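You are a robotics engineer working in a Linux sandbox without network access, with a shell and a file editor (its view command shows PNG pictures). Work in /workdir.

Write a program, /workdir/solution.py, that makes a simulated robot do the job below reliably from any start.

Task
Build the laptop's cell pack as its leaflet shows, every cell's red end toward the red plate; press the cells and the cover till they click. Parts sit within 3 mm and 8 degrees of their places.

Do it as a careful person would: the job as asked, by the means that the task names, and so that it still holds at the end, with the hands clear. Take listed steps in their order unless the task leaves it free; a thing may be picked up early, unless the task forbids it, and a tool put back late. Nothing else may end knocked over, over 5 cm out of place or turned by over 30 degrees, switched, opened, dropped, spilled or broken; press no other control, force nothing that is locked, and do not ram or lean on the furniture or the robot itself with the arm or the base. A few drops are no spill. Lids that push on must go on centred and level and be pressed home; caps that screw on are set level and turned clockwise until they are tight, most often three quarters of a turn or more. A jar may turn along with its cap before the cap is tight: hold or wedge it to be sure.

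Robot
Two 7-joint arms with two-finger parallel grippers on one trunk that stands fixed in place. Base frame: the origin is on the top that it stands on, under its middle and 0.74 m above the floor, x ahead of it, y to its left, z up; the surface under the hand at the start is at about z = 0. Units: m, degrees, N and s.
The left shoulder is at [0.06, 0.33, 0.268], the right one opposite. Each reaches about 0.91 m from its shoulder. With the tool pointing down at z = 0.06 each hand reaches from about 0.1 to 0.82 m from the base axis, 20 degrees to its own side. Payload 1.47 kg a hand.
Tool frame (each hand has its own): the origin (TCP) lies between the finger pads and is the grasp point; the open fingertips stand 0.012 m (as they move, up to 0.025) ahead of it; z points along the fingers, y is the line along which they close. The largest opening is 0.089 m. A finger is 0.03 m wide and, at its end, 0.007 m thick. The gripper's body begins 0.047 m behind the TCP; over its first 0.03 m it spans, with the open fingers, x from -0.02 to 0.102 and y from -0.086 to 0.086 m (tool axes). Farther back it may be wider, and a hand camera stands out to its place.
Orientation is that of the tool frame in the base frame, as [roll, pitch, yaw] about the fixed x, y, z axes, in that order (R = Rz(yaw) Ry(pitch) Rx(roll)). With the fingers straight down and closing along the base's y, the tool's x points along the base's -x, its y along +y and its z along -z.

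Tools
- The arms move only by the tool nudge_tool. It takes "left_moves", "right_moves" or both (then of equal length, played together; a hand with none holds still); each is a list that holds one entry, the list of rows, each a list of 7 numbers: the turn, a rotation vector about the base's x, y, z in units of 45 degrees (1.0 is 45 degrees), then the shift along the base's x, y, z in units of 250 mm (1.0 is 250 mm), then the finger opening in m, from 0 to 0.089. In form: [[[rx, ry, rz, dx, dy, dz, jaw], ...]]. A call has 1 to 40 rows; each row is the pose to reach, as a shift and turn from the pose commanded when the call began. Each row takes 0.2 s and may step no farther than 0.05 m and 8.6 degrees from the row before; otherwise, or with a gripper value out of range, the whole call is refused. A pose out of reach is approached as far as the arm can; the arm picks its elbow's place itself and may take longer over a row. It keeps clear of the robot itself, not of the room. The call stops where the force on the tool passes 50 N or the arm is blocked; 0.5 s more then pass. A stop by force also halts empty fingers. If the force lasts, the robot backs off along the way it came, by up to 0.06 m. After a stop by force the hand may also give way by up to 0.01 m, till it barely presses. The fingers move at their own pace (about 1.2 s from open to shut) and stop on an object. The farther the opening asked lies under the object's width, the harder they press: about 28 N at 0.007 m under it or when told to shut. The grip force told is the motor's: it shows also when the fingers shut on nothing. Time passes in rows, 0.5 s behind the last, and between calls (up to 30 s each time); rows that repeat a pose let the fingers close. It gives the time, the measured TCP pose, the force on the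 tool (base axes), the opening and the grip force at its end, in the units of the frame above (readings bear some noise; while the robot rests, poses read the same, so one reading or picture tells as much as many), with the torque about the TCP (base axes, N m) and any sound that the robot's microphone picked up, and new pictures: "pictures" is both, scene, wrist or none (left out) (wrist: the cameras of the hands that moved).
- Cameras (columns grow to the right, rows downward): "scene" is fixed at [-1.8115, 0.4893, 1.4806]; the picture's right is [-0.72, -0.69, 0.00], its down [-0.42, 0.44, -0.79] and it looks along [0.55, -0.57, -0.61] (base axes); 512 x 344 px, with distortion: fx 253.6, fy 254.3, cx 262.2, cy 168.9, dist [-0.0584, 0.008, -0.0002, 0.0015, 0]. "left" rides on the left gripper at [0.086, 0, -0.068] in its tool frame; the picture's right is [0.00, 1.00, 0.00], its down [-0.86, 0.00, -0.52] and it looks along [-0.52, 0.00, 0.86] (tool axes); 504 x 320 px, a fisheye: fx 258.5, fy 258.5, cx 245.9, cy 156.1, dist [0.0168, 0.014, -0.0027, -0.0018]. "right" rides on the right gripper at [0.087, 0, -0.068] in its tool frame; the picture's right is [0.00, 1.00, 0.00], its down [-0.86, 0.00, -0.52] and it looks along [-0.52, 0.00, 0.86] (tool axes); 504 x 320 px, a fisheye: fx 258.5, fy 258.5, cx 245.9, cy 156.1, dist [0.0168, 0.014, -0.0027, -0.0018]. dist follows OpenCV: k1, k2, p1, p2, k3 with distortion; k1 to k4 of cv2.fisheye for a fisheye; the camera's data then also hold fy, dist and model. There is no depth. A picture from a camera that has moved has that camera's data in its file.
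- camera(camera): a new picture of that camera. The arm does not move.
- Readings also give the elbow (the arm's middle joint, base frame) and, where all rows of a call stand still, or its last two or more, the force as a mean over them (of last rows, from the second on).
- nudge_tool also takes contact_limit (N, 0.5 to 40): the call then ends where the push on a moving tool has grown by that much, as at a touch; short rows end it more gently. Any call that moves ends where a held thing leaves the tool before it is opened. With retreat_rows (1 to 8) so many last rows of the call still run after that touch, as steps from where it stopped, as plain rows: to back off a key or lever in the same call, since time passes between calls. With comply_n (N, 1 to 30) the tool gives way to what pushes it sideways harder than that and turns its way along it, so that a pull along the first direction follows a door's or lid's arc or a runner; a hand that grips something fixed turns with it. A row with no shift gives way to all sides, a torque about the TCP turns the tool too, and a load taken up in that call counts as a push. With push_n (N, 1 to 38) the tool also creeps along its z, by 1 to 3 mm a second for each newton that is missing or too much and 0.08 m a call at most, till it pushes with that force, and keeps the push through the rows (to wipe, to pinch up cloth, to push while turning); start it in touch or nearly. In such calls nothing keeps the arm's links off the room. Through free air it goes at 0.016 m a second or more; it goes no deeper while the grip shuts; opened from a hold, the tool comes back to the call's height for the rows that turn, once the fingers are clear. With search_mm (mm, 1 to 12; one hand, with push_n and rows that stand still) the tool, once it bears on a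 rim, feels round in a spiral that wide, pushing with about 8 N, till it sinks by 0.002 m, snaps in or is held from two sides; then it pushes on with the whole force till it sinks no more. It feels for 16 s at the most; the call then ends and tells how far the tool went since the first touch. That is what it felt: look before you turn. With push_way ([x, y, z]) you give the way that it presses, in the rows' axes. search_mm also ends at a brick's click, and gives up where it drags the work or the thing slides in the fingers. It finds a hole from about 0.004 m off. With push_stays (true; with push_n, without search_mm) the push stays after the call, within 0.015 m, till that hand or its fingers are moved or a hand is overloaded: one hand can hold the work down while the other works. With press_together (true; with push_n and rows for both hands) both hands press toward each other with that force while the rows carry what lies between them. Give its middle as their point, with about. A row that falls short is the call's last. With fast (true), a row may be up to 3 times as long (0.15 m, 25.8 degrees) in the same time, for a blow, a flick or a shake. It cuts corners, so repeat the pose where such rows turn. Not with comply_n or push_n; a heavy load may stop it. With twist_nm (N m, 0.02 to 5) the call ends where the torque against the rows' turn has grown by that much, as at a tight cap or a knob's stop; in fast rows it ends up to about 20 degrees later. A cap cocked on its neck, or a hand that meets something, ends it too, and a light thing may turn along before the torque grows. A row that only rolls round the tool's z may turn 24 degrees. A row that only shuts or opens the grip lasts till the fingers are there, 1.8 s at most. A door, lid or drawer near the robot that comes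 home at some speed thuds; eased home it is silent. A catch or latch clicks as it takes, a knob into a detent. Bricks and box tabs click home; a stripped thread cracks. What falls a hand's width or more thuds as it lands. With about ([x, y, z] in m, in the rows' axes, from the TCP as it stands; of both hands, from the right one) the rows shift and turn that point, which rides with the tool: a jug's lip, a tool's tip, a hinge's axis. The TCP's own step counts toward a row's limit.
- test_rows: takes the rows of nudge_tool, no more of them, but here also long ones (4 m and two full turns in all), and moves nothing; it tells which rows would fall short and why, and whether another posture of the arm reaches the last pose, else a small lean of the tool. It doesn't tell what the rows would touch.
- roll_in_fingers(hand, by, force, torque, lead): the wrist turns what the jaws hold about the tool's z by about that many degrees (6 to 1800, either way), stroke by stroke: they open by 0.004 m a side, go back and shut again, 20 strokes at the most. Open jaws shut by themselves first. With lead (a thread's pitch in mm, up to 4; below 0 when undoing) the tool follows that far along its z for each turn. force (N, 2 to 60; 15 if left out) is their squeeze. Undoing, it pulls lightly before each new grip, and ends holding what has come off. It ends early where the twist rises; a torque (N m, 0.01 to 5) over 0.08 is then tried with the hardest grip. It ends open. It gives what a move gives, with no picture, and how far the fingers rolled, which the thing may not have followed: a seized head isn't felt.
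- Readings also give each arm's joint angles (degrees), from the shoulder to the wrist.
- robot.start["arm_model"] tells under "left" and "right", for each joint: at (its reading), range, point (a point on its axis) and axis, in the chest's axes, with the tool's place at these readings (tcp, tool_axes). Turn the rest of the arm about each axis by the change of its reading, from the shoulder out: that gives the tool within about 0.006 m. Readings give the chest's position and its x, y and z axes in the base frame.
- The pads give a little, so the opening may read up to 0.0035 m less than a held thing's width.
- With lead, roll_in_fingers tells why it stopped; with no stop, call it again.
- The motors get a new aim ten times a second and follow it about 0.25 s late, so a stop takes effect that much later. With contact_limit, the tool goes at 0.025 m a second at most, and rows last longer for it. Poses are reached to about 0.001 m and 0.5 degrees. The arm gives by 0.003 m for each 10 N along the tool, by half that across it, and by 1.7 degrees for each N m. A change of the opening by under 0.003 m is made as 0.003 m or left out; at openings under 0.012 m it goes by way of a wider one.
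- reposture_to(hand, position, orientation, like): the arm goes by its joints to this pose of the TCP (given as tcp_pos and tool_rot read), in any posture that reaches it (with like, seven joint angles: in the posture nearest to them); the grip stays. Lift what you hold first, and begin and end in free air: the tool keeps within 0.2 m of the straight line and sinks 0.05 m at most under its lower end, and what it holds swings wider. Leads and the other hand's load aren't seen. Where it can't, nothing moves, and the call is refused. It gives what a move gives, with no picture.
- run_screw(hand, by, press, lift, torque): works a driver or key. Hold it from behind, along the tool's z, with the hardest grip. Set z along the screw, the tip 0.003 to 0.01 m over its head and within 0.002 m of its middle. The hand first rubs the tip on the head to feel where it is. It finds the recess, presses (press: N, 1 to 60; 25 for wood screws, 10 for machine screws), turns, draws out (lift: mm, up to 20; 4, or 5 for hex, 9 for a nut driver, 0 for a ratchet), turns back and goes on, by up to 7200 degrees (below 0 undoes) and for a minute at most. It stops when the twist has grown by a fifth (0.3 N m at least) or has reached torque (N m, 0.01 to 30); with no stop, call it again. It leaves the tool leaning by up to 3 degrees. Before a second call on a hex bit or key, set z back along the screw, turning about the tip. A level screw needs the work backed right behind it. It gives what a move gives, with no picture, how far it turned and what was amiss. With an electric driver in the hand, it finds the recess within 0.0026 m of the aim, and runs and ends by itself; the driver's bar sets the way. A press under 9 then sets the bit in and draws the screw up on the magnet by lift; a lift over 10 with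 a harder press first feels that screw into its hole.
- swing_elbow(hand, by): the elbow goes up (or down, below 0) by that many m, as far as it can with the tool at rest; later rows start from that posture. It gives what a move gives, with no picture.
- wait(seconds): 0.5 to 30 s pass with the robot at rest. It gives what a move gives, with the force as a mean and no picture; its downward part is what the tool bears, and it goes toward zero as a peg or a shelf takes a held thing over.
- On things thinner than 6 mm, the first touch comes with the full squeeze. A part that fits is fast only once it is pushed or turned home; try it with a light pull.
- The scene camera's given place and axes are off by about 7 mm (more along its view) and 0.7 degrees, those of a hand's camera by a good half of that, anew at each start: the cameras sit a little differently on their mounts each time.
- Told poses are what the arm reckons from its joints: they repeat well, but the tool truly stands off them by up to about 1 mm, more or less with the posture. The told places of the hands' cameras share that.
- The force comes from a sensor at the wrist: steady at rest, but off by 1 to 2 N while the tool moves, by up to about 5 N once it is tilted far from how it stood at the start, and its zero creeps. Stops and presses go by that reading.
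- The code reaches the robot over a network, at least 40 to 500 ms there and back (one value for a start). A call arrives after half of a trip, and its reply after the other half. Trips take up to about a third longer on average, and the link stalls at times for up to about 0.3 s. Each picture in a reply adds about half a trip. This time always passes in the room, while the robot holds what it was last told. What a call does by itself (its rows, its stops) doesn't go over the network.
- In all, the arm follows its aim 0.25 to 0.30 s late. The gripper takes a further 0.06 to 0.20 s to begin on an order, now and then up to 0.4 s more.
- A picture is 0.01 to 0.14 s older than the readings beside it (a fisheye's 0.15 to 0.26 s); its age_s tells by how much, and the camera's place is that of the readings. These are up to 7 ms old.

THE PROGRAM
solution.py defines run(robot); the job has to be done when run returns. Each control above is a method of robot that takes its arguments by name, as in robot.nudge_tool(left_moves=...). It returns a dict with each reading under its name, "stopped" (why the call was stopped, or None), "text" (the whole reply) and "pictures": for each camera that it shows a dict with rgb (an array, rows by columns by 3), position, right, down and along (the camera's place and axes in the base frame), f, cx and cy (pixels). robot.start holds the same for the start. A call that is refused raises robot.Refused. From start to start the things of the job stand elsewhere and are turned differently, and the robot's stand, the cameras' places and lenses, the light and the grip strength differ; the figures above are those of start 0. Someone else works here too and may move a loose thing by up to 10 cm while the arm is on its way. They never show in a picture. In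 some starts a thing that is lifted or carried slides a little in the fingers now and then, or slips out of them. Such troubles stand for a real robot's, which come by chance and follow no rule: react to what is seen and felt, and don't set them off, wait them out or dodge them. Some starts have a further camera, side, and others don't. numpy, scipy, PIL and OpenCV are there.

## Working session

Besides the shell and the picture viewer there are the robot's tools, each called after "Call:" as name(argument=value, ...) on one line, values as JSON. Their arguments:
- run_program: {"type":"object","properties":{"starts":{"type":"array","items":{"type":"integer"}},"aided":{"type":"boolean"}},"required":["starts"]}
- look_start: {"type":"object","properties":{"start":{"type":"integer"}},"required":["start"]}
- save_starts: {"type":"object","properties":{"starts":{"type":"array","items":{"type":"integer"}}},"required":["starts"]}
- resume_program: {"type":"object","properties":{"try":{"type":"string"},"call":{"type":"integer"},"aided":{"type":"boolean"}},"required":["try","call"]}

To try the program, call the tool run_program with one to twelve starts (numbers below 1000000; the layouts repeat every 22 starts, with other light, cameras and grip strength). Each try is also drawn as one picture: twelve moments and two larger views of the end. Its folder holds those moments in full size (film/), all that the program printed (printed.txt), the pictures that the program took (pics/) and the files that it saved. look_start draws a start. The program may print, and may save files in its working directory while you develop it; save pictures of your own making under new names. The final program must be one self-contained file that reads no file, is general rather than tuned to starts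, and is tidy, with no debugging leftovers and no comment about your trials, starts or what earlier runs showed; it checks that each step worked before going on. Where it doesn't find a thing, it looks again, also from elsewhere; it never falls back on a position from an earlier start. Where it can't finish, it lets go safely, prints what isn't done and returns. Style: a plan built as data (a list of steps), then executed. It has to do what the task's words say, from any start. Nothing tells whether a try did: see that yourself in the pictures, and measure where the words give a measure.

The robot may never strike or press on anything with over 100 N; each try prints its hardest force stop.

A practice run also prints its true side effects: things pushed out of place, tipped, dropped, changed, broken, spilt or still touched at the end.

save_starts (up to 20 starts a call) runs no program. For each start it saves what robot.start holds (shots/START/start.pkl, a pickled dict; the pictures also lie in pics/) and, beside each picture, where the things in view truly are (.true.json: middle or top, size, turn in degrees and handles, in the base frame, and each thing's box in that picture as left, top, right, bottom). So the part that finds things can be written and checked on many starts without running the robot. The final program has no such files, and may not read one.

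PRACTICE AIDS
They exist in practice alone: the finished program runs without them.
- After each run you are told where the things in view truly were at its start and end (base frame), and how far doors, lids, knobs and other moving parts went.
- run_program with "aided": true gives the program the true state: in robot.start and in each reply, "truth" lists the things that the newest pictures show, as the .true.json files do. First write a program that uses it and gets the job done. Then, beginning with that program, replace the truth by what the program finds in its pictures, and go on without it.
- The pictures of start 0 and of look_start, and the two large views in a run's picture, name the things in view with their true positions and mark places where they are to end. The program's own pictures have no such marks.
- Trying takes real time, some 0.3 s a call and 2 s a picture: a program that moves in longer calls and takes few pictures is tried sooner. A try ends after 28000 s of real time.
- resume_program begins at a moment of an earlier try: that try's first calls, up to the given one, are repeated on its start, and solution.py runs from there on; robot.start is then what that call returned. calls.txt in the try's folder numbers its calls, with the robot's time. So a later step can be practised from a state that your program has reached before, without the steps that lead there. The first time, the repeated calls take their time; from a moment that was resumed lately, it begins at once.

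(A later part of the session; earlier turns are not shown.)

```bash
cd /workdir && cat src/g_motion.py
```

```text
# ---------------------------------------------------------------- moving the arms

CLUTTER = 0.03
MAST = [(-0.03, 0, 0.9, 0.04), (0, 0, 0.08, 0.056)]
HEAD = (np.array([[0.0, 0.0, 0.85]]), np.array([0.1]))
GIVE = 0.3 * MM
JOINT_WEIGHTS = np.array([1.0, 1.0, 0.8, 0.8, 0.5, 0.5, 0.2])


def column(side):
    """The posts that an arm stands on: x, y, top and radius."""
    return [(*shoulder(side)[:2], 0.3, 0.068), (*shoulder(side)[:2], 0.076, 0.081)]


def awkwardness(side, joints):
    """A cost for a low elbow, a wrist that is bent backward and a wrung upper arm."""
    return (2 * ramp(links(side, joints)[0][:, 2, 2], 0.5, 0.2) + 2.5 * ramp(joints[:, 5], 0.4, 0)
            + 1.5 * ramp(abs(joints[:, 2]), 1.9, 2.7))


def span(kind, hold):
    """A held part's width between the fingers, in mm."""
    return kind.size[abs(hold[1, :3]).argmax()]


class Room:
    """The walls ahead and to the left, and the stands. Until these are seen, the far half of the table is taken."""

    def __init__(self):
        self.walls = np.array([0.7, 0.5])
        self.stands = None

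    def gaps(self, middles, radii):
        gaps = [(self.walls - middles[..., :2]).min(-1) - 0.02]
        if self.stands is None:
            gaps.append(np.maximum(0.38 - middles[..., 0], middles[..., 2] - 0.275))
        gaps += [STAND.hull.gaps(carried(inverse(place), middles)) - 0.006 for place in self.stands or ()]
        return np.min(gaps, 0) - radii

    def find_walls(self, views):
        """The table stands in a corner: the walls are where it ends."""
        points, maps, _ = overhead(views, 0.0, 2.2)
        table = cv2.morphologyEx(np.uint8(maps['table'] > 0.7), cv2.MORPH_OPEN, np.ones((11, 11), np.uint8)) > 0
        if table.any():
            self.walls = np.maximum(self.walls, np.quantile(points[table][:, :2], 0.998, axis=0) - 0.01)

    def find_stands(self, views):
        self.stands = []
        for _, place in spot(views, STAND, 0.25, 2.0):
            if all(distance(place, other) > 0.39 for other in self.stands) and place[0, 3] > 0.3:
                self.stands.append(place)


@dataclass
class Visit:
    """A pose of one arm's tool, and the postures on its way straight up from there."""
    arm: 'Arm'
    tool: np.ndarray
    rise: float
    way: np.ndarray
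    gap: float
    load: tuple
    cost: float

    @property
    def hover(self):
        return raised(self.tool, self.rise)

    def balls(self):
        middles, radii = arm_balls(self.arm.side, self.way[[0, -1]], self.gap, self.load)
        return middles.reshape(-1, 3), np.tile(radii, 2)


class Body:
    """The robot, with its latest readings."""

    def __init__(self, robot):
        self.robot, self.reply, self.room = robot, robot.start, Room()
        self.clicks = 0
        self.leeway = 0.0   # how much closer than otherwise the arms may come to things
        self.random = np.random.default_rng(0)
        self.arms = [Arm(self, side) for side in SIDES]

    def call(self, control, **arguments):
        try:
            self.reply = getattr(self.robot, control)(**arguments)
        except self.robot.Refused as refusal:
            raise Trouble(f'{control} was refused: {refusal}')
        self.clicks += any(sound in str(self.reply.get('heard')) for sound in ('snap', 'click'))
        return self.reply['stopped']


class Arm:
    def __init__(self, body, side):
        self.body, self.side = body, side
        self.mount = CAMERA_MOUNT.copy()
        self.aim, self.jaw = self.tool, FULL_GAP
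        self.held, self.hold = None, None
        self.shunned, self.barred = [], []   # postures and tool poses that have failed

    def reading(self, name):
        return np.array(self.body.reply[f'{self.side}_{name}'])

    @property
    def tool(self):
        return pose(*self.reading('tcp_pos'), *self.reading('tool_rot')[::-1])

    @property
    def joints(self):
        return np.radians(self.reading('joint angles'))

    @property
    def gap(self):
        return float(self.reading('finger_gap'))

    @property
    def other(self):
        return next(arm for arm in self.body.arms if arm is not self)

    @property
    def load(self):
        return self.held.kind.balls(self.hold) if self.held else ()

    def balls(self):
        return arm_balls(self.side, self.joints, self.gap, self.load)

    def grips(self, kind, hold):
        width = span(kind, hold) * MM
        return abs(self.gap - width) < min(3 * MM, 0.6 * width)

    @property
    def holds(self):
        return self.grips(self.held.kind, self.hold)

    def clearances(self, joints, gap, load, other=None, low=False):
        """For each posture, the gaps to the room, the table and the robot. When low, the fingers may come down."""
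        middles, radii = arm_balls(self.side, joints, gap, load)
        fore, wrist = np.s_[FIRST_FOREARM_BALL:], np.s_[FIRST_WRIST_BALL:]
        gaps = [self.body.room.gaps(middles, radii), ball_gaps(middles, radii, *HEAD),
                *(post_gaps(middles, radii, post) for post in MAST + column(self.other.side)),
                (middles[..., 2] - radii - CLUTTER)[..., :len(ARM_BALLS) if low else None],
                *(post_gaps(middles[..., fore, :], radii[fore], post) for post in column(self.side)),
                ball_gaps(middles[..., wrist, :], radii[wrist],
                          middles[..., :FIRST_FOREARM_BALL, :], radii[:FIRST_FOREARM_BALL])]
        if other:
            gaps.append(ball_gaps(middles, radii, *other) - 0.01)
        return np.stack([each.min(-1) for each in gaps], -1) + self.body.leeway

    def visit(self, tool, rise=0.0, gap=FULL_GAP, load=(), start=None):
        """The best way for this arm to come down to a pose from so far above, or None if there is none."""
        if any(in_line(tool, barred) and tool[2, 3] < barred[2, 3] + 0.01 for barred in self.barred):
            return None
        joints = postures(self.side, tool)
        joints = joints[limit_margin(joints) > 4]
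        for shunned in self.shunned:
            joints = joints[abs(joints - shunned).max(1) > 0.25]
        if not len(joints):
            return None
        start = self.joints if start is None else start

        def costs(ways):
            room = self.clearances(ways, gap, load, low=True).min((1, 2))
            margin = limit_margin(ways).min(1)
            agility = np.linalg.svd(jacobian(self.side, ways), compute_uv=False)[..., -1].min(1)
            effort = np.linalg.norm((ways[:, -1] - start) * JOINT_WEIGHTS, axis=1)
            cost = (3 * ramp(room, 0.05, 0) ** 2 + 2 * ramp(margin, 20, 4) ** 2 + 2 * ramp(agility, 0.1, 0.02) ** 2
                    + awkwardness(self.side, ways[:, 0]) + 0.4 * effort)
            return np.where((room > 0) & (margin > 4) & (agility > 0.02), cost, np.inf)

        cost = costs(joints[:, None])
        best = np.argsort(cost)[:np.isfinite(cost).sum()]
        if not len(best):
            return None
        ways = follow(self.side, joints[np.r_[best[:6], best[6::4]]], np.array([0, 0, rise]))
        cost = costs(ways)
        return Visit(self, tool, rise, ways[cost.argmin()], gap, load, cost.min()) if np.isfinite(cost.min()) else None

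    def route(self, goal, other):
        """Postures that lead to the goal on straight lines of the joints, clear of everything."""
        start, gap, load = self.joints, self.gap, self.load
        at_ends = self.clearances(np.array([start, goal]), gap, load, other)

        def free(joints):
            from_ends = np.linalg.norm((joints[:, None] - [start, goal]) * JOINT_WEIGHTS, axis=-1)
            needed = np.minimum((at_ends + 0.03 * from_ends[..., None]).min(1), 0.02) - 0.004
            return (self.clearances(joints, gap, load, other) > needed).all(1) & (limit_margin(joints) > -1)

        random, nodes, tested = self.body.random, np.array([start, goal]), {}
        for spread in (0.0, 0.25, 0.5, 0.9):
            if spread:
                extra = start + random.uniform(0, 1, (300, 1)) * (goal - start)
                extra += random.normal(0, spread, extra.shape) * random.uniform(0.3, 1, (300, 1))
                nodes = np.vstack([nodes, extra[free(extra) & (limit_margin(extra) > 8)][:60]])
            lengths = np.linalg.norm((nodes[:, None] - nodes) * JOINT_WEIGHTS, axis=-1) + 0.1
            for _ in range(500):
                for edge in (edge for edge, passable in tested.items() if not passable):
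                    lengths[edge] = lengths[edge[::-1]] = 0
                before = dijkstra(lengths, indices=0, return_predecessors=True)[1]
                if before[1] < 0:
                    break
                path = [1]
                while path[0]:
                    path.insert(0, before[path[0]])
                for edge in zip(path, path[1:]):
                    if edge not in tested:
                        ends = nodes[list(edge)]
                        tested[edge] = free(np.linspace(*ends, 3 + int(abs(ends[1] - ends[0]).max() / 0.05))).all()
                    if not tested[edge]:
                        break
                else:
                    return list(nodes[path[1:]])
        self.shunned.append(goal)
        raise Trouble(f'the {self.side} arm finds no free way')

    def reposture(self, goal, tool):
        """Tells whether the robot found a way to the posture."""
        try:
            stopped = self.body.call('reposture_to', hand=self.side, position=tool[:3, 3].tolist(),
                                     orientation=Rotation.from_matrix(tool[:3, :3]).as_euler('xyz', True).tolist(),
                                     like=np.degrees(goal).tolist())
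        except Trouble:
            return False
        self.settle(tool)
        if stopped:
            raise Trouble(f'the {self.side} arm was stopped on its way: {stopped}')
        return True

    def swing(self, goal, tool=None):
        """Goes to a posture by the joints, in parts that the robot keeps to; tells whether it did."""
        track = links(self.side, np.linspace(self.joints, goal, 13))[0][:, 5]
        astray = np.linalg.norm(track - np.linspace(track[0], track[-1], 13), axis=1).max()
        stride = np.degrees(abs(goal - self.joints)[:6].max())
        short = stride < 50 and astray < 0.12 and track[:, 2].min() > track[[0, -1], 2].min() - 0.03
        tool = tool_pose(self.side, goal) if tool is None else tool
        if short and self.reposture(goal, tool):
            return np.degrees(abs(goal - self.joints).max()) < 15
        if stride > 14 or stride > 4 and distance(self.tool, tool) > 0.05:
            return self.swing((self.joints + goal) / 2) and self.swing(goal, tool)
        try:
            self.move(tool, 0.02)
        except Trouble:
            return False
        return True

    def travel(self, goal, tool=None, tries=3):
        for _ in range(tries):
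            *stops, _ = self.route(goal, self.other.balls())
            if all(self.swing(stop) for stop in stops) and self.swing(goal, tool):
                return
        self.shunned.append(goal)
        raise Trouble(f'the {self.side} arm does not get to its posture')

    def park(self, clear_of):
        """Gets out of the way of these balls, unless it is already."""
        def parked(room):
            gaps = ball_gaps(*self.balls(), *clear_of)
            return gaps.min() > 0.005 and gaps[SHOULDER_BALLS:].min() > room and self.tool[2, 3] > 0.2

        if parked(0.06):
            return
        spots = [pose(*shoulder(self.side)[:2], height, SIDES[self.side] * angle) @ pose(reach) @ DOWN
                 for angle, reach, height in product(range(-75, 136, 30), (0.2, 0.32), (0.34, 0.5))]
        joints = np.vstack([postures(self.side, spot)[::5] for spot in spots])
        joints[:, 6] = np.clip(self.joints[6], -2.6, 2.6)
        room = self.clearances(joints, self.gap, self.load, self.other.balls()).min(1)
        gaps = ball_gaps(*arm_balls(self.side, joints, self.gap, self.load), *clear_of)
        cost = (np.linalg.norm((joints - self.joints) * JOINT_WEIGHTS, axis=1) + awkwardness(self.side, joints)
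                + 10 * ramp(gaps.min(1), 0.04, 0) + 4 * ramp(gaps[:, FIRST_FOREARM_BALL:].min(1), 0.25, 0.05))
        cost[(limit_margin(joints) < 10) | (room < 0.02) | (gaps.min(1) < 0.01)] = np.inf
        for _ in range(4 * np.isfinite(cost).any()):
            goal = joints[cost.argmin()]
            cost[abs(joints - goal).max(1) < 0.4] += 2
            with suppress(Trouble):
                self.travel(goal, tries=1)
            if parked(0.01):
                return
        raise Trouble(f'the {self.side} arm cannot make way')

    def go_above(self, visit, *later):
        """Goes to the top of a visit's way, the other arm making way for this visit and the later ones."""
        try:
            self.other.park([np.concatenate(each) for each in zip(*(each.balls() for each in (visit, *later)))])
        except Trouble:
            self.shunned.append(visit.way[0])
            raise
        self.travel(visit.way[-1], visit.hover)

    def settle(self, aim):
        """Keeps track of the pose that the arm is told to hold, which lies near the one that it reads."""
        shift, turn = difference(self.tool, aim)
        self.aim = self.tool
        self.aim[:3, 3] += np.clip(shift, -0.7 * MM, 0.7 * MM)
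        self.aim[:3, :3] = Rotation.from_rotvec(np.clip(turn, -0.005, 0.005)).as_matrix() @ self.aim[:3, :3]

    def rows(self, target, stride, rests=0):
        shift, turn = difference(self.aim, target)
        count = int(np.ceil(max(np.linalg.norm(shift) / stride, np.linalg.norm(turn) / 0.14, 0.1)))
        shares = np.r_[np.linspace(0, 1, min(count, 40 - rests) + 1)[1:], np.ones(rests)]
        rows = [[*(share * np.degrees(turn) / 45), *(share * shift / 0.25), self.jaw] for share in shares]
        return {f'{self.side}_moves': [np.array(rows).tolist()]}

    def move(self, target, stride=0.03, rests=0, **options):
        """Moves through free air on a straight line."""
        stopped = self.body.call('nudge_tool', **self.rows(target, stride, rests), **options)
        self.settle(target)
        if stopped:
            raise Trouble(f'the {self.side} hand was {stopped}')
        self.expect(target)

    def lift(self):
        if self.tool[2, 3] < 0.09:
            self.move(raised(self.aim, 0.1 - self.tool[2, 3]))

    def expect(self, target):
        if distance(self.tool, target) > 3.5 * MM:
            self.barred.append(target)
            raise Trouble(f'the {self.side} hand falls short')

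    def feel(self, target, force=3.0, stride=1.5 * MM):
        """Moves on a straight line till something is touched; tells whether that was so."""
        idle = self.reading('force')
        stopped = self.body.call('nudge_tool', **self.rows(target, stride), contact_limit=force)
        self.settle(self.tool if stopped else target)
        touched = bool(stopped) or np.linalg.norm(self.reading('force') - idle) > 0.6 * force
        if not touched:
            self.expect(target)
        return touched

    def wiggle(self):
        """Slides the held thing round in small circles under a light push, so that it drops over a rim."""
        count = np.arange(1, 25)
        size = np.minimum(0.3 + count / 20, 1) * (count < 24)
        rows = np.zeros((24, 7))
        rows[:, 2] = size * np.sin(1.25 * count) / 45
        rows[:, 3:5] = (size * [np.cos(count * np.pi / 4), np.sin(count * np.pi / 4)]).T * 2.2 * MM / 0.25
        rows[:, 6] = self.jaw
        self.body.call('nudge_tool', **{f'{self.side}_moves': [rows.tolist()]}, push_n=5)
        self.aim = raised(self.tool, -GIVE * self.reading('force')[2])

    def push(self, depth):
        """Aims that much lower, against whatever is there; gives the upward force."""
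        target = raised(self.aim, -depth)
        stopped = self.body.call('nudge_tool', **self.rows(target, 2 * MM, 2))
        self.aim = self.tool if stopped else target
        return np.inf if stopped else self.reading('force')[2]

    def grip(self, opening):
        self.jaw = float(opening)
        self.body.call('nudge_tool', **self.rows(self.aim, 1.0))

    def view(self, picture):
        covers = [(hand_shape(self.gap), self.tool)] + [(STAND.shape, place) for place in self.body.room.stands or ()]
        load = [(self.held.kind.shape, self.tool @ self.hold)] if self.held else []
        return View(picture, self.tool, self.mount, covers, load)

    def look(self, target=None):
        """A picture of the hand's camera, after a move if there is a target."""
        self.move(self.aim if target is None else target, rests=0 if target is None else 2, pictures='wrist')
        return self.view(self.body.reply['pictures'][self.side])
```

```bash
cd /workdir && cat src/h_bench.py
```

```text
# ---------------------------------------------------------------- keeping track of the things

# Where the hands look from: side, x, y and yaw. The later ones are for things that the first do not show.
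LOOKOUTS = [('left', 0.3, 0.3, 0), ('left', 0.3, 0.3, 180), ('left', 0.3, 0.55, 180), ('left', 0.3, 0.55, 0),
            ('right', 0.3, -0.25, 0), ('right', 0.3, -0.25, 180), ('right', 0.3, 0.02, 180), ('right', 0.3, 0.02, 0)]
FURTHER_LOOKOUTS = [('right', 0.48, 0.0, 180), ('right', 0.48, -0.3, 180), ('left', 0.48, 0.3, 180),
                    ('right', 0.25, -0.5, 180), ('right', 0.3, -0.5, 0), ('left', 0.3, 0.75, 180),
                    ('left', 0.3, 0.75, 0), ('left', 0.48, 0.55, 180), ('left', 0.2, 0.15, 120),
                    ('right', 0.2, -0.15, 240), ('left', 0.2, 0.52, 270), ('right', 0.2, -0.52, 90)]
LOOKOUT_HEIGHT = 0.34
COUNTS = {SHELL: 1, COVER: 1, PLATE_RACK: 1, BOARD_RACK: 1, CELL: 6}
DIRECTED = (SHELL, COVER, CELL)
BARCODE = box(range(-38, 25), (1.5, 3, 4.5), [10])
RED_END = box((25, 27, 29), (-3, 0, 3), [8.5])
CONNECTOR = box((33, 36, 39, 42), [-2.5], (1, 3, 5))
FLAT, FREE = (10, 10, 0, 0, 0, 10), (10, 10, 5, 0, 10, 10)


def levelled(place, height):
    return pose(*place[:2, 3], height, heading(place))


def turned_like(place, other):
    """The place, or the same turned end for end if that is more like the other."""
    return place if place[:3, 0] @ other[:3, 0] >= 0 else place @ HALF_TURN


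def fit_thing(kind, shape, views, guesses, slack, reaches=(8, 4, 2, 2), covers=()):
    """The best fit from several guesses, tried till one is trusted. A cell matches only with its red end right."""
    fits = []
    for guess in guesses:
        fits.append(fit(views, shape, guess, slack, reaches, covers))
        if kind is CELL:
            redness = views[-1].share('red', carried(fits[-1].place, RED_END))
            fits[-1].match *= 0.4 + 0.6 * ramp(np.nan_to_num(redness, nan=0.3), 0.05, 0.4)
        if fits[-1].match >= kind.trusted:
            break
    return max(fits, key=lambda each: each.match)


def slid(place, shifts=(0, 7, -7)):
    return [place @ pose(shift * MM) for shift in shifts]


class Bench:
    """What lies where."""

    def __init__(self, body):
        self.body, self.parts, self.overview = body, [], []
        self.last_seen = {}   # where thin parts have gone missing
        self.shell_shape = Shape(*SHELL.shape.solids, *mark_solids())

    def every(self, kind):
        return [part for part in self.parts if kind in (part.kind, part.kind.proper)]

    def loose(self, kind):
        return [part for part in self.every(kind) if part.base is not self.shell]

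    @property
    def shell(self):
        return next(iter(self.every(SHELL)), None)

    def lies_on_shell(self, place):
        return bool(self.shell) and self.shell.gaps(np.r_[place[:2, 3], 5 * MM]) < 0

    def shape(self, kind):
        return self.shell_shape if kind is SHELL else kind.shape

    def heights(self, points, margin, ignored=None):
        """How high the things reach that are within a margin of these points."""
        heights = np.zeros(points.shape[:-1])
        for part in (part for part in self.parts if part is not ignored):
            local = carried(inverse(part.place), points)[..., :2]
            if abs(local).max(-1).min() < 0.11 + margin:
                for low, high in zip(*part.kind.blocks):
                    over = ((local > low[:2] - margin) & (local < high[:2] + margin)).all(-1)
                    heights = np.maximum(heights, over * (part.place[2, 3] + high[2]))
        return heights

    def seat(self, part, seat):
        part.base, part.local = self.shell, seat
        self.parts += [part] * (part not in self.parts)
        self.shell_shape = Shape(*self.shell_shape.solids, *(solid.moved(seat) for solid in part.kind.shape.solids))

    # -- reading pictures

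    def measure(self, kind, views, guesses, covers=()):
        """Fits a thing that lies on the table. A cell or the cover may also lie higher, on something."""
        shape = self.shape(kind)
        found = fit_thing(kind, shape, views, [levelled(each, kind.height) for each in guesses], FLAT, covers=covers)
        if kind is CELL or kind is COVER and found.match < kind.trusted:
            free = fit_thing(kind, shape, views, [found.place] * int(found.match > 0.6) + guesses, FREE, covers=covers)
            height, slope = free.place[2, 3] - kind.height, abs(free.place[2, 0])
            if free.match >= found.match and (height > 1.8 * MM or slope > 0.05 and height > 0):
                found = free
        if kind is COVER:
            found.place = min(found.place, found.place @ HALF_TURN,
                              key=lambda place: views[-1].lightness(carried(place, BARCODE)))
        return found

    def sightings(self, kind, view, covers=()):
        """Fits of all loose things of a kind that a picture shows, with how sure each is."""
        found, eye = [], view.camera[:3, 3]
        for score, guess in spot([view], kind, 0.25 if kind is CELL else 0.45):
            if any(part.base and part.gaps(guess[:3, 3]) < -2 * MM for part in self.every(kind)):
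                continue
            on_shell = kind in (CELL, COVER) and self.lies_on_shell(guess)
            toward_eye = (eye - guess[:3, 3]) / (eye[2] - guess[2, 3])
            guesses = [pose(*(lift * MM * toward_eye)) @ guess for lift in ((8, 16, 0) if on_shell else (0,))]
            best = max((self.measure(kind, [view], [each @ turn for each in guesses], covers)
                        for turn in ((pose(), HALF_TURN) if kind in (SHELL, CELL) else (pose(),))),
                       key=lambda each: each.match)
            if best.match > (0.6 if on_shell else 0.5):
                found.append((score * best.match, best))
        return found

    def register(self, kind, views):
        """Adds the things of a kind that are missing, as far as these pictures show them."""
        found = [(sure / (1 + distance(each.place, view.camera) ** 2 * 5), each.place)
                 for view in views for sure, each in self.sightings(kind, view)]
        for _, place in sorted(found, key=lambda each: -each[0]):
            taken = any(other.gaps(place[:3, 3]) < 5 * MM for other in self.every(kind))
            if not taken and len(self.every(kind)) < COUNTS[kind]:
                self.parts.append(Part(kind, place))

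    def track(self, part, views, covers=()):
        """Updates a thing's place from close pictures; tells whether they show it."""
        if part.kind in THIN or part.kind.proper:
            return (not part.base or self.track(part.base, views, covers)) and self.track_thin(part, views, covers)
        found = self.measure(part.kind, views, slid(part.place), covers)
        if found.match < part.kind.trusted:
            others = [other for other in self.every(part.kind) if other is not part]
            fits = [each for _, each in self.sightings(part.kind, views[-1], covers)
                    if distance(each.place, part.place) < 0.15
                    and all(other.gaps(each.place[:3, 3]) > 0 for other in others)]
            found = max([found] + fits, key=lambda each: each.match)
        if found.match < 0.5:
            return False
        part.place = found.place if part.kind in DIRECTED else turned_like(found.place, part.place)
        return True

    def track_thin(self, part, views, covers):
        found = fit(views, part.kind.shape, part.place, (3, 2, 0.2, 0, 0, 3), (4, 2, 2), covers)
        if found.match < 0.45:
            return False
        part.place = found.place
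        return True

    def stray_fits(self, kind, views, middle, reach):
        """Fits of a thin part that may lie in any way near a point, with how sure each is; the best first."""
        alike = {'black': (SHELL, COVER, CELL, *THIN), 'white': THIN}.get(kind.paint, (CELL, kind))
        known = [(Shape(part.kind.hull, margin=2 * MM), part.place) for part in self.parts if part.kind in alike]
        known += [(Shape(COVER.shape.solids[1]), part.place) for part in self.every(COVER) if kind.paint == 'white']
        masked = [copy(view) for view in views]
        for view in masked:
            view.covers = view.covers + known
        guesses = strewn(masked, kind, middle, reach, lambda points: self.heights(points, 0.02) + 4 * MM, self.body.random)
        fits = [(score, fit(views, kind.shape, guess, (5, 5, 5, 20, 8, 8), (6, 4, 2, 2)))
                for score, guess in guesses[:10] if score > 0.03]
        return sorted(((np.sqrt(score) * each.match, each) for score, each in fits), key=lambda each: -each[0])

    def stray_part(self, kind, views, place):
        """The part for the fit of a thin one. The board's connector tells which way round it is."""
        def contrast(way):
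            connector, other_end = (carried(way, CONNECTOR * [end, 1, 1]) for end in (1, -1))
            return max((view.lightness(connector) / view.lightness(other_end) for view in views
                        if unit(view.camera[:3, 3] - way[:3, 3]) @ way[:3, 1] < -0.2
                        and view.shows(np.vstack([connector, other_end])).all()), default=0)

        ways = [place @ pose(yaw=yaw, roll=roll) for yaw in (0, 180) for roll in (0, 180)]
        marked = [way for way in ways if kind is BOARD and contrast(way) > 1.45]
        place = max(marked, key=contrast) if marked else max(ways, key=lambda way: way[2, 2] - way[2, 1])
        if abs(place[2, 1]) > abs(place[2, 2]):
            part = Part(LYING[kind], place @ ON_SIDE)
        elif kind is BOARD and (not marked or place[2, 2] < 0):
            part = Part(INVERTED_BOARD, place @ DOWN if place[2, 2] < 0 else place)
        else:
            part = Part(kind, place)
        length, width, height = np.array(part.kind.size) / 2
        underside = carried(part.place, box(np.linspace(-length, length, 25), np.linspace(-width, width, 5), [-height]))
        gaps = underside[:, 2] - self.heights(underside, -0.3 * MM)
        gap = gaps[gaps > -3 * MM].min(initial=1.0)
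        part.place = raised(part.place, -gap if gap < 3 * MM else 0)
        return part

    # -- going to look

    def look_from(self, arm, tool):
        visit = arm.visit(tool, 0.0, arm.gap if arm.held else FULL_GAP, arm.load)
        if visit:
            with suppress(Trouble):
                arm.go_above(visit)
                if not arm.held and arm.jaw < FULL_GAP:
                    arm.grip(FULL_GAP)
                return arm.look()
        return None

    def look_out(self, side, x, y, yaw):
        arm = next(arm for arm in self.body.arms if arm.side == side)
        return self.look_from(arm, pose(x, y, LOOKOUT_HEIGHT, yaw) @ DOWN)

    def look_at(self, place, height, yaws, arms=None):
        """A picture from above a place, with the hand that gets there most easily."""
        tools = [pose(*place[:2, 3], height, heading(place) + yaw) @ pose(shift) @ DOWN
                 for yaw in yaws for shift in (0.0, -0.05)]
        visits = [arm.visit(tool) for arm in arms or self.body.arms for tool in tools]
        for visit in sorted(filter(None, visits), key=lambda visit: visit.cost)[:3]:
            view = self.look_from(visit.arm, visit.tool)
            if view:
                return view
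        return None

    def look_around(self, place, height, yaws, shifts):
        """Pictures of a place by one hand, from points that are shifted from above it in the hand's frame."""
        rounds = [[visit for x, y in shifts
                   if (visit := arm.visit(pose(*place[:2, 3], height, heading(place) + yaw) @ DOWN @ pose(x, y)))]
                  for arm in self.body.arms for yaw in yaws]
        best = min(rounds, key=lambda visits: sum(min(visit.cost, 9) - 10 for visit in visits))
        return list(filter(None, (self.look_from(visit.arm, visit.tool) for visit in best)))

    def look_for_stray(self, kind, place):
        """Looks for a thin part round a place, then closely from both its sides; tells whether it was found."""
        views = self.look_around(place, 0.14, (0, 90, 180, 270), ((0.02, 0.07), (-0.06, 0), (0.02, -0.07)))
        tried = []
        for sure, found in self.stray_fits(kind, views, place[:3, 3], 0.12) if views else ():
            if sure < 0.12 or len(tried) > 1 or any(distance(found.place, other) < 0.025 for other in tried):
                continue
            tried.append(found.place)
            close = self.look_around(found.place, 0.1, (0, 180, 45, 135, 225, 315), ((-0.02, 0.08), (-0.02, -0.08)))
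            for sure, best in self.stray_fits(kind, views + close, found.place[:3, 3], 0.025)[:1]:
                if sure > 0.17 and best.match > 0.45:
                    self.parts.append(self.stray_part(kind, views + close, best.place))
                    return True
        return False

    def search_for_stray(self, kind, near):
        spots = [pose(x, y) for x in (0.13, 0.3, 0.47) for y in np.arange(-0.55, 0.8, 0.18)]
        return any(self.look_for_stray(kind, spot) for spot in [near] + sorted(spots, key=lambda spot: distance(spot, near))[:10])

    def search(self, kind, near=None):
        """Looks round for missing things of a kind, first where one was last."""
        lookouts = LOOKOUTS + FURTHER_LOOKOUTS
        if near is not None:
            view = self.look_at(near, 0.24, (0, 90, 180, 270))
            self.register(kind, [view] if view else [])
            lookouts = sorted(lookouts, key=lambda lookout: np.hypot(*(near[:2, 3] - lookout[1:3])))
        for lookout in lookouts:
            if len(self.every(kind)) == COUNTS[kind]:
                return
            view = self.look_out(*lookout)
            self.register(kind, [view] if view else [])

    def recover(self, part):
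        """Finds a thing again that is not where it was. What stands in a rack is read anew when it is needed."""
        lost, kind = part.base or part, (part.base or part).kind
        self.parts = [each for each in self.parts if each is not lost and (each.base is not lost or kind is SHELL)]
        if kind not in COUNTS:
            self.last_seen[kind.proper or kind] = lost.place
            if self.look_for_stray(kind.proper or kind, lost.place) and distance(self.parts[-1].place, lost.place) < 4 * MM:
                self.parts[-1].failures = lost.failures * (self.parts[-1].kind is kind)
            return
        lost.failures.clear()
        known = list(self.parts)
        self.search(kind, lost.place)
        found = [each for each in self.parts if each not in known]
        if found:
            lost.place = found[0].place if kind in DIRECTED else turned_like(found[0].place, lost.place)
            self.parts.remove(found[0])
        if found or kind is not CELL:
            self.parts.append(lost)

    def calibrate(self, arm):
        """Finds how the hand's camera sits on its mount, on a thing that it can easily look at from all round."""
        def effort(part):
            visits = [arm.visit(pose(*part.place[:2, 3], 0.1, heading(part.place) + yaw) @ DOWN)
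                      for yaw in (0, 90, 180, 270)]
            return sum(min(visit.cost, 6) if visit else 6 for visit in visits) - 4 * (part.kind is SHELL)

        targets = sorted((part for part in self.parts if part.kind is not CELL), key=effort)
        return any(self.calibrate_on(arm, part) for part in targets[:1] + targets)

    def calibrate_on(self, arm, part):
        shape, views, places = self.shape(part.kind), [], []
        for height, yaw in ((0.2, 90), (0.1, 90), (0.1, 180), (0.1, 270), (0.1, 0)):
            view = self.look_at(part.place, height, (yaw, yaw + 35, yaw - 35)[:3 if views else 1], [arm])
            if view and not views:
                self.track(part, [view])
            found = view and fit([view], shape, part.place, (10, 10, 4, 1, 1, 5), (16, 8, 4, 2, 2))
            if found and found.match > 0.5:
                views.append(view)
                places.append(found.place)
                part.place = levelled(found.place, part.kind.height)
        if len(views) < 4:
            return False
        mount, place, match = adjust_mount(views, shape, places, part.place)
        if match < 0.5:
            return False
        arm.mount[:], part.place = mount, place
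        return True

    def take_stock(self, kinds):
        room = self.body.room
        room.find_stands(self.overview)
        for view in self.overview:
            view.covers[1:] = [(STAND.shape, place) for place in room.stands]
        self.parts = self.every(SHELL)
        for kind in kinds:
            self.register(kind, self.overview)

    def survey(self):
        """Looks over the table, calibrates the hands' cameras and reads the pictures anew."""
        start = self.body.reply['pictures']
        self.overview = [arm.view(start[arm.side]) for arm in self.body.arms if arm.side in start]
        for lookout in LOOKOUTS:
            self.body.room.find_walls(self.overview)
            self.overview += filter(None, [self.look_out(*lookout)])
        self.take_stock((SHELL, COVER, PLATE_RACK, BOARD_RACK))
        self.find(SHELL)
        for arm in self.body.arms:
            self.calibrate(arm)
        self.take_stock((COVER, PLATE_RACK, BOARD_RACK, CELL))

    def find(self, kind):
        """The loose things of a kind; if none is known, they are looked for."""
        if not self.loose(kind) and kind in COUNTS:
            self.search(kind)
        elif not self.loose(kind):
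            rack = self.find(BOARD_RACK if kind is BOARD else PLATE_RACK)[0]
            self.find_board(rack) if kind is BOARD else self.find_plates(rack)
            if not self.loose(kind):
                self.search_for_stray(kind, self.last_seen.get(kind, rack.place))
        if not self.loose(kind):
            raise Trouble(f'no {kind.name} was found')
        return self.loose(kind)

    def close_view(self, part, yaws, height=0.12):
        view = self.look_at(part.place, height, yaws)
        if not view:
            raise Trouble(f'no hand can look at the {part.kind.name}')
        if not self.track(part, [view]):
            self.recover(part)
            raise Trouble(f'the {part.kind.name} is not where it was')
        return view

    def find_plates(self, rack):
        """Tells the plates in the rack by the colour of their upper edges."""
        view = self.close_view(rack, (90, 270))
        self.parts = [part for part in self.parts if part.base is not rack]
        edge, slots = box(range(-20, 21, 5), [0], (6.5, 8)), {}
        for slot in (pose(x * MM, 0, 13.8 * MM, 90) for x in SLOTS):
            shares = {paint: np.nan_to_num(view.share(colour, carried(rack.place @ slot, edge)))
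                      for paint, colour in (('red', 'red'), ('black', 'dark'), ('white', 'white'))}
            shares['black'] -= shares['red']
            paint = max(shares, key=shares.get)
            if shares[paint] > 0.35:
                slots[paint] = slot[0, 3]
                self.parts.append(Part(PLATES[paint], slot, rack))
        if slots.get('red', 0) > slots.get('black', 0):
            for part in (part for part in self.parts if part.base is rack):
                part.local = part.local @ HALF_TURN

    def find_board(self, rack):
        """The board's white connector marks its leading end, on the face with the chips."""
        plain = None
        for yaws in ((90, 270), (90,), (270,)):
            view = self.close_view(rack, yaws, 0.08)
            slot = pose(z=14 * MM)
            if carried(inverse(rack.place), view.camera[:3, 3])[1] > 0:
                slot = slot @ HALF_TURN
            board = Part(BOARD, slot, rack)
            if self.track_thin(board, [view], ()):
                ends = [view.lightness(carried(board.place, CONNECTOR * [way, 1, 1])) for way in (1, -1)]
                if ends[0] > 1.45 * ends[1]:
                    return self.parts.append(board)
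                plain = Part(BOARD, board.local @ HALF_TURN, rack)
        self.parts += filter(None, [plain])

    def free_room(self, ignored):
        """A grid of points on the table, and how far each is from the nearest thing but the ignored one."""
        points, maps, _ = overhead(self.overview, 0.0)
        bare = np.uint8(maps['table'] > 0.7)
        bare[ignored.gaps(points + [0, 0, ignored.place[2, 3] + MM]) < 0.015] = 1
        for part in (part for part in self.parts if part is not ignored):
            bare[part.gaps(points + [0, 0, part.place[2, 3] + MM]) < 0] = 0
        return points, cv2.distanceTransform(bare, cv2.DIST_L2, 5) * PITCH

    def free_places(self, part):
        """Places on the bare table with room for a thing and the fingers."""
        points, room = self.free_room(part)
        return points[::7, ::7][room[::7, ::7] > max(part.kind.size[0] * MM / 2 + 0.015, 0.045)]

    def roomy_place(self):
        """The place near the shell's own that leaves the hands the most room beside the arms' columns."""
        points, room = self.free_room(self.shell)
        spine, outline = box(range(-80, 81, 20), [0], [0]), box(range(-110, 111, 10), (-29, 0, 29), [0])

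        def cost(step):
            place = self.shell.place @ pose(step[0] * MM, step[1] * MM, 0, step[2])
            apart = min(np.linalg.norm((carried(place, spine) - shoulder(side))[:, :2], axis=1).min() for side in SIDES)
            cells = (carried(place, outline) - points[0, 0])[None, :, 1::-1] / PITCH
            return (max(0.195 - apart, 0) + 3 * max(0.015 - sample(room, cells).min(), 0)
                    + 0.2 * MM * np.linalg.norm(step))

        steps = [step for step in product(range(-35, 36, 5), range(-35, 36, 5), range(-12, 13, 4))
                 if np.hypot(*step[:2]) <= 36]
        x, y, yaw = min(steps, key=cost)
        return self.shell.place @ pose(x * MM, y * MM, 0, yaw)
```

```bash
cd /workdir && sed -n 1,330p src/i_job.py
```

```text
# ---------------------------------------------------------------- the job

@dataclass
class Handling:
    """How a kind of part is held and put in; in mm and degrees."""
    openings: tuple   # of the fingers as they come down, beyond its width
    release: float    # the opening beyond its width that lets it go
    bite: float       # how far the fingertips reach below its middle
    deepest: float    # how far a corner of theirs may reach below its middle
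    offsets: tuple    # where along its length it may be held
    leans: tuple      # how the hand may lean along it and across it
    floor: float      # how far above the table the fingers stay as it is put in; it falls the rest of the way
    play: float       # how far short of that it may stop and yet be in


LEANS = ((0, 0), (20, 0), (-20, 0))
CELL_LEANS = tuple(product((0, 20, -20, 40, -40), (0, 20, -20)))
FLAT_LEANS = tuple(product((0, 15, -15, 45, -45), (0, 8, -8, 16, -16, 30, -30)))
HANDLING = {**{kind: Handling((15,), 10, -2.7, 0.3, (0,), LEANS, 12.3, 5) for kind in PLATES.values()},
            **{kind: Handling((18,), 11, -3.5, 0.3, (0,), LEANS, 12.3, 5) for kind in (BOARD, INVERTED_BOARD)},
            **{kind: Handling((8, 4.5), 10, 4, 0, (0, 8, -8, 16, -16, 27, -27), FLAT_LEANS, 0, 0) for kind in LYING.values()},
            CELL: Handling((17.6, 8.6), 4.6, 4, 7.5, (0, -10, 10, -20, 20), CELL_LEANS, 21.6, 0),
            COVER: Handling((18, 10), 10, 2.8, 8, (0, -15, 15), LEANS, 2, 2.5)}
SQUEEZE = 11 * MM
# Where a part is offered to its seat, one place after the other: along and across the part, in mm.
OFFERS = ((0, 0), (1, 0), (-1, 0), (0, 1), (0, -1), (2, 0), (-2, 0), (0, 2), (0, -2))
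RISE = 0.07
LEEWAYS = (0.0, 5 * MM, 10 * MM)
RIB_OPENING = 14 * MM
SEAT_PLAY = 2.5 * MM
PRESS_LIMIT = 46.0
TRIES = 20


@dataclass(eq=False)
class Step:
    """A part, its seat in the shell's frame, and whether it is pressed till it clicks."""
    name: str
    kind: Kind
    seat: np.ndarray
    clicks: bool = False

    @property
    def seatings(self):
        """Some parts fit either way round."""
        return [self.seat] + ([] if self.kind in (CELL, BOARD) else [self.seat @ HALF_TURN])


def seat(x, y, z, yaw=0):
    return pose(x * MM, y * MM, z * MM, yaw)


# The shell's x runs toward the red plate, its y toward the guard board; a cell's x runs toward its red end.
PLAN = [Step('red plate', PLATES['red'], seat(103.5, -2, 11.3, 90)),
        Step('black plate', PLATES['black'], seat(-103.5, -2, 11.3, 90)),
        Step('first white plate', PLATES['white'], seat(34.5, -2, 11.3, 90)),
        Step('second white plate', PLATES['white'], seat(-34.5, -2, 11.3, 90)),
        Step('guard board', BOARD, seat(0, 23.4, 11.5)),
        *(Step(f'cell {1 + k}', CELL, seat(x, y, 11.6), clicks=True)
          for k, (y, x) in enumerate(product((9.1, -13.1), (69, 0, -69)))),
        Step('cover', COVER, seat(0, 0, 15.5), clicks=True)]


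@dataclass
class Grasp:
    """A way to take a part: the tool's pose in the part's frame, and the fingers' opening."""
    part: Part
    tool: np.ndarray
    opening: float
    cost: float

    @property
    def hold(self):
        return gripped(inverse(self.tool))

    def visit(self, arm):
        """The arm's way to this grasp. It costs more, the more it is like those that have failed."""
        visit = arm.visit(self.part.place @ self.tool, RISE, self.opening)
        for failed_arm, tool in self.part.failures if visit else ():
            shift, turn = (np.linalg.norm(each) for each in difference(tool, self.tool))
            visit.cost += 0.5 + 6 * (arm is failed_arm) * ramp(turn + 10 * shift, 0.9, 0)
        return visit


def gripped(hold):
    """A part's pose in the tool's frame once the fingers have shut on it and squared it."""
    across = hold[:3, abs(hold[1, :3]).argmax()]
    across = across * np.sign(across[1])
    squared = small_move([0, 0, 0, *unit(np.cross(across, [0, 1, 0])) * np.degrees(np.arccos(min(across[1], 1)))]) @ hold
    squared[:3, 3] = hold[:3, 3] * [1, 0, 1]
    return squared


def squarely_held(hold):
    """Whether a lying part is held by its edges, near its middle and square to the fingers."""
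    return abs(hold[0, 0]) > 0.99 and hold[2, 2] < -0.99 and abs(hold[0, 3]) < 10 * MM


def release_gap(kind, hold):
    return (span(kind, hold) + HANDLING[kind].release) * MM


def resting(kind, hold):
    """How a held part is set down on the table. An inverted board is to topple onto its plain side."""
    if kind is INVERTED_BOARD:
        return pose(z=8.3 * MM, roll=-30)
    if kind.proper and span(kind, hold) == kind.size[2]:
        return pose(z=kind.proper.height) @ ON_SIDE
    return pose(z=kind.height)


def standing(kind, place):
    """A part of this kind at a place, set upright."""
    return Part(kind.proper, levelled(place, kind.proper.height)) if kind.proper else Part(kind, place)


def finger_points(opening, tip):
    """Points on the ends of both fingers, in the tool's frame."""
    return np.vstack([box(range(-15, 16, 3), way * (opening / 2 + np.array([0, thick / 2, thick])), [tip / MM - back])
                      for way in (1, -1) for thick, back in ((7, 0), (7, 4), (7, 9), (12, 14))])


def release_pose(kind, hold, place):
    """The tool's pose as it lets a part go into a seat at this place."""
    tool, handling = place @ inverse(hold), HANDLING[kind]
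    fingers = finger_points(release_gap(kind, hold) / MM, fingertip(kind.size[1] * MM))
    return raised(tool, max(handling.floor * MM - carried(tool, fingers)[:, 2].min(), 0))


def touch_pose(place):
    """The pose at which the shut fingers, pointing down along this place's z, touch it with their lowest part."""
    tool = place @ DOWN
    points = carried(tool, finger_points(0, fingertip(0.0)))
    lowest = points[points[:, 2] < points[:, 2].min() + 0.5 * MM].mean(0)
    return pose(*(place[:3, 3] - lowest)) @ tool


class Job:
    def __init__(self, robot):
        self.body = Body(robot)
        self.bench = Bench(self.body)
        self.offered = None   # the part that has been let go over its seat, and its pose in the shell's frame

    @property
    def carrier(self):
        return next((arm for arm in self.body.arms if arm.held), None)

    # -- choosing

    def grasps(self, part):
        if part.kind in LYING.values():
            return sorted(self.flat_grasps(part), key=lambda grasp: grasp.cost)[:80]
        return self.upright_grasps(part)

    def upright_grasps(self, part):
        handling = HANDLING[part.kind]
        others = [other for other in self.bench.parts if other not in (part, part.base)
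                  and other.kind not in (PLATE_RACK, BOARD_RACK) and distance(other.place, part.place) < 0.2]
        tip, top = fingertip(part.kind.size[1] * MM), pose(z=part.kind.size[2] * MM / 2)
        upright = top @ pose(roll=-np.degrees(np.arcsin(part.place[2, 1]))) @ inverse(top)
        for flip, offset, lean, spare in product((0, 180), handling.offsets, handling.leans, handling.openings):
            opening = part.kind.size[1] + spare
            fingers = finger_points(opening, tip)
            tool = pose(offset * MM, 0, 0, flip, *lean) @ pose(z=tip - handling.bite * MM) @ DOWN
            sunk = max(-handling.deepest * MM - carried(tool, fingers)[:, 2].min(), 0)
            tool = upright @ tool @ pose(z=sunk / tool[2, 2])
            room = min((other.gaps(carried(part.place @ tool, fingers)).min() for other in others), default=1.0)
            cost = (0.5 * (spare < handling.openings[0]) + 8 * ramp(room, 4 * MM, -4 * MM) ** 2 + sunk / MM / 2
                    + abs(offset) / 12 + np.abs(lean).sum() / 10 + abs(offset * lean[0]) / 100)
            yield Grasp(part, tool, opening * MM, cost)

    def flat_grasps(self, part):
        """Ways to take a lying part by its edges or its ends, the fingers coming down as far as the things let them."""
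        handling, half, to_part = HANDLING[part.kind], np.array(part.kind.size) * MM / 2, inverse(part.place)
        for turn, offset, lean, spare in product((0, 90, 180, 270), handling.offsets, handling.leans, handling.openings):
            by_ends = turn % 180 > 0
            width = part.kind.size[0 if by_ends else 1]
            if width > 70:
                continue
            tip = fingertip(width * MM)
            frame = pose(*part.place[:3, 3], heading(part.place) + turn)
            tool = frame @ pose(offset * MM, 0, 0, 0, *lean) @ pose(z=tip) @ DOWN
            fingers = carried(tool, np.vstack([finger_points(width, tip), finger_points(width + spare, tip)]))
            clearance = (fingers[:, 2] - self.bench.heights(fingers, 1.5 * MM, part)).min()
            tips = carried(to_part @ tool, box(range(-15, 16, 2), (-width / 2, width / 2), [tip / MM])).reshape(-1, 2, 3)
            beside = abs(tips[..., int(by_ends)]) < half[int(by_ends)] - MM
            bites = np.sort(np.where(beside, half[2] - tips[..., 2], -1.0), 0)[-2:].mean(0)
            drop = min(clearance, handling.bite * MM - bites.min())
            bite = bites.min() + drop * to_part[2, 2]
            if bite > 0.5 * MM:
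                cost = (5 * ramp(bite, 1.8 * MM, 0.5 * MM) + 5 * ramp(beside.sum(0).min(), 6, 2) + by_ends
                        + 0.5 * (spare < handling.openings[0]) + abs(offset) / 8 + np.abs(lean).sum() / 10)
                yield Grasp(part, to_part @ raised(tool, -drop), (width + spare) * MM, cost)

    def visit_holding(self, arm, kind, hold, tool, start=None):
        return arm.visit(tool, RISE, release_gap(kind, hold), kind.balls(hold), start)

    def way_in(self, step, arm, hold, start=None):
        """The visit that takes a held part to its seat, and its pose in the shell's frame."""
        if hold[2, 2] > -0.9:
            return None, None
        for seating in step.seatings:
            tool = release_pose(step.kind, hold, self.bench.shell.place @ seating)
            put = self.visit_holding(arm, step.kind, hold, tool, start)
            if put:
                put.cost += 0 if seating is step.seat else 8
                return put, seating
        return None, None

    def choose(self, step, parts, least=np.inf):
        """The best grasp that costs less than given, and its visits. For a step, the same hand puts the part in."""
        best = None
        grasps = sorted((grasp for part in parts for grasp in self.grasps(part)), key=lambda grasp: grasp.cost)
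        for grasp, arm in product(grasps, self.body.arms):
            visits = [grasp.visit(arm) if grasp.cost < least - 0.5 else None]
            if step and visits[0] and grasp.cost + visits[0].cost < least:
                visits.append(self.way_in(step, arm, grasp.hold, visits[0].way[-1])[0])
            if all(visits) and grasp.cost + sum(visit.cost for visit in visits) < least:
                best, least = (grasp, *visits), grasp.cost + sum(visit.cost for visit in visits)
        return best

    def resting_places(self, arm, part, hold):
        """Where a part may be laid down: where it came from and, unless that is a rack, on the bare table."""
        shell = self.bench.shell.place
        if part.base or part.kind in (CELL, COVER) and part.place[2, 3] < part.kind.height + 2 * MM:
            yield part.place
        if not part.base:
            points = self.bench.free_places(part)
            handy = np.array([0.33, 0.5 * (shell[1, 3] + shoulder(arm.side)[1] / 3), 0])
            points = points[np.argsort(np.linalg.norm(points - handy, axis=1))][:96:8]
            for point, turn in product(points, (0, 180, 90, 270)):
                yield pose(*point, heading(shell) + turn) @ resting(part.kind, hold)

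    def stopover(self, step, arm, part, hold):
        """A visit that lays a part down. For a step, a hand can take the part from there to its seat."""
        for place in self.resting_places(arm, part, hold):
            put = self.visit_holding(arm, part.kind, hold, place @ inverse(hold))
            if put and (not step or put.cost < 5 and self.choose(step, [standing(part.kind, place)], 10)):
                return put
        return None

    # -- handling

    def home_in(self, arm, grasp, visit):
        """Looks at a part from ever closer; gives the tool's pose for the grasp."""
        part, views = grasp.part, [arm.look()]
        while True:
            before = part.place
            if not self.bench.track(part, views[-2:]) and not self.bench.track(part, views[-1:]):
                self.bench.recover(part)
                raise Trouble(f'the {part.kind.name} is not where it was')
            tool = part.place @ grasp.tool
            shift, turn = difference(visit.tool, tool)
            if np.linalg.norm(shift) > 0.012 or np.linalg.norm(turn) > 0.25:
                part.failures.clear()
                raise Trouble(f'the {part.kind.name} has moved')
            if len(views) > 2 or len(views) > 1 and distance(before, part.place) < 2 * MM:
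                return tool
            views.append(arm.look(raised(tool, 0.032)))

    def take(self, grasp, visit, *later):
        arm, part = visit.arm, grasp.part
        part.failures.append((arm, grasp.tool))
        arm.go_above(visit, *later)
        arm.grip(grasp.opening)
        tool = self.home_in(arm, grasp, visit)
        arm.move(raised(tool, 0.02))
        if part.kind in LYING.values():
            arm.feel(raised(tool, -2 * MM), 2.0)
        else:
            arm.feel(tool, 4.0, 3 * MM)
        if arm.tool[2, 3] > tool[2, 3] + 2.5 * MM:
            raise Trouble(f'the fingers do not get down beside the {part.kind.name}')
        arm.grip(max(span(part.kind, grasp.hold) * MM - SQUEEZE, 0))
        if not arm.grips(part.kind, grasp.hold):
            arm.grip(grasp.opening)
            if part.kind not in COUNTS and not part.base:
                arm.lift()
                self.bench.recover(part)
            raise Trouble(f'the {part.kind.name} is not between the fingers')
        arm.held, arm.hold = part, gripped(inverse(arm.tool) @ part.place)
        part.failures.clear()
        arm.move(raised(arm.aim, 0.015), 5 * MM)
        arm.move(raised(tool, RISE))

    def check_grip(self, arm):
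        if not arm.holds:
            raise Trouble(f'the {arm.held.kind.name} has slipped out')

    def measure_hold(self, arm, view):
        """Sees whether the held part has slid in the fingers."""
        kind, place = arm.held.kind, arm.tool @ arm.hold
        bare = copy(view)
        bare.load = []
        guesses = slid(place, (0, 7, -7, 14, -14)) + [place @ pose(pitch=pitch) for pitch in (8, -8, 16, -16)]
        guesses += slid(place @ HALF_TURN, (0, 10, -10)) if kind is CELL else []
        unmoved = fit_thing(kind, kind.shape, [bare], [place], (0.25, 0.5, 0.25, 0, 0.25, 0.5), (2, 2))
        found = fit_thing(kind, kind.shape, [bare], guesses, (3, 1, 1, 0, 2, 1), (6, 3, 2, 2))
        if found.match > max(unmoved.match + 0.17, 0.6) or found.match > 0.95 and distance(found.place, place) > 2.5 * MM:
            arm.hold = gripped(inverse(arm.tool) @ found.place)

    def sight_shell(self, views, covers=()):
        shell = self.bench.shell
        if not self.bench.track(shell, views, covers):
            self.bench.recover(shell)
            raise Trouble('the shell is not where it was')

    def line_up(self, arm, visit, seating):
        """Looks at the held part and the shell from close above; gives the tool's pose that puts the part in."""
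        kind, shell = arm.held.kind, self.bench.shell
        view = arm.look()
        for _ in range(3):
            self.check_grip(arm)
            if kind in (CELL, COVER):
                self.measure_hold(arm, view)
            before = shell.place
            if kind is not COVER:
                self.sight_shell([view])
            tool = release_pose(kind, arm.hold, shell.place @ seating)
            shift, turn = difference(visit.tool, tool)
            if np.linalg.norm(shift) > 0.015 or np.linalg.norm(turn) > 0.25:
                raise Trouble(f'the shell or the {kind.name} has moved')
            if arm.tool[2, 3] < tool[2, 3] + 0.04 and distance(before, shell.place) < 2 * MM:
                break
            view = arm.look(raised(tool, 0.035))
        return tool

    def lower(self, arm, tool):
        """Lowers the held part into its seat; tells whether it went in."""
        handling = HANDLING[arm.held.kind]
```

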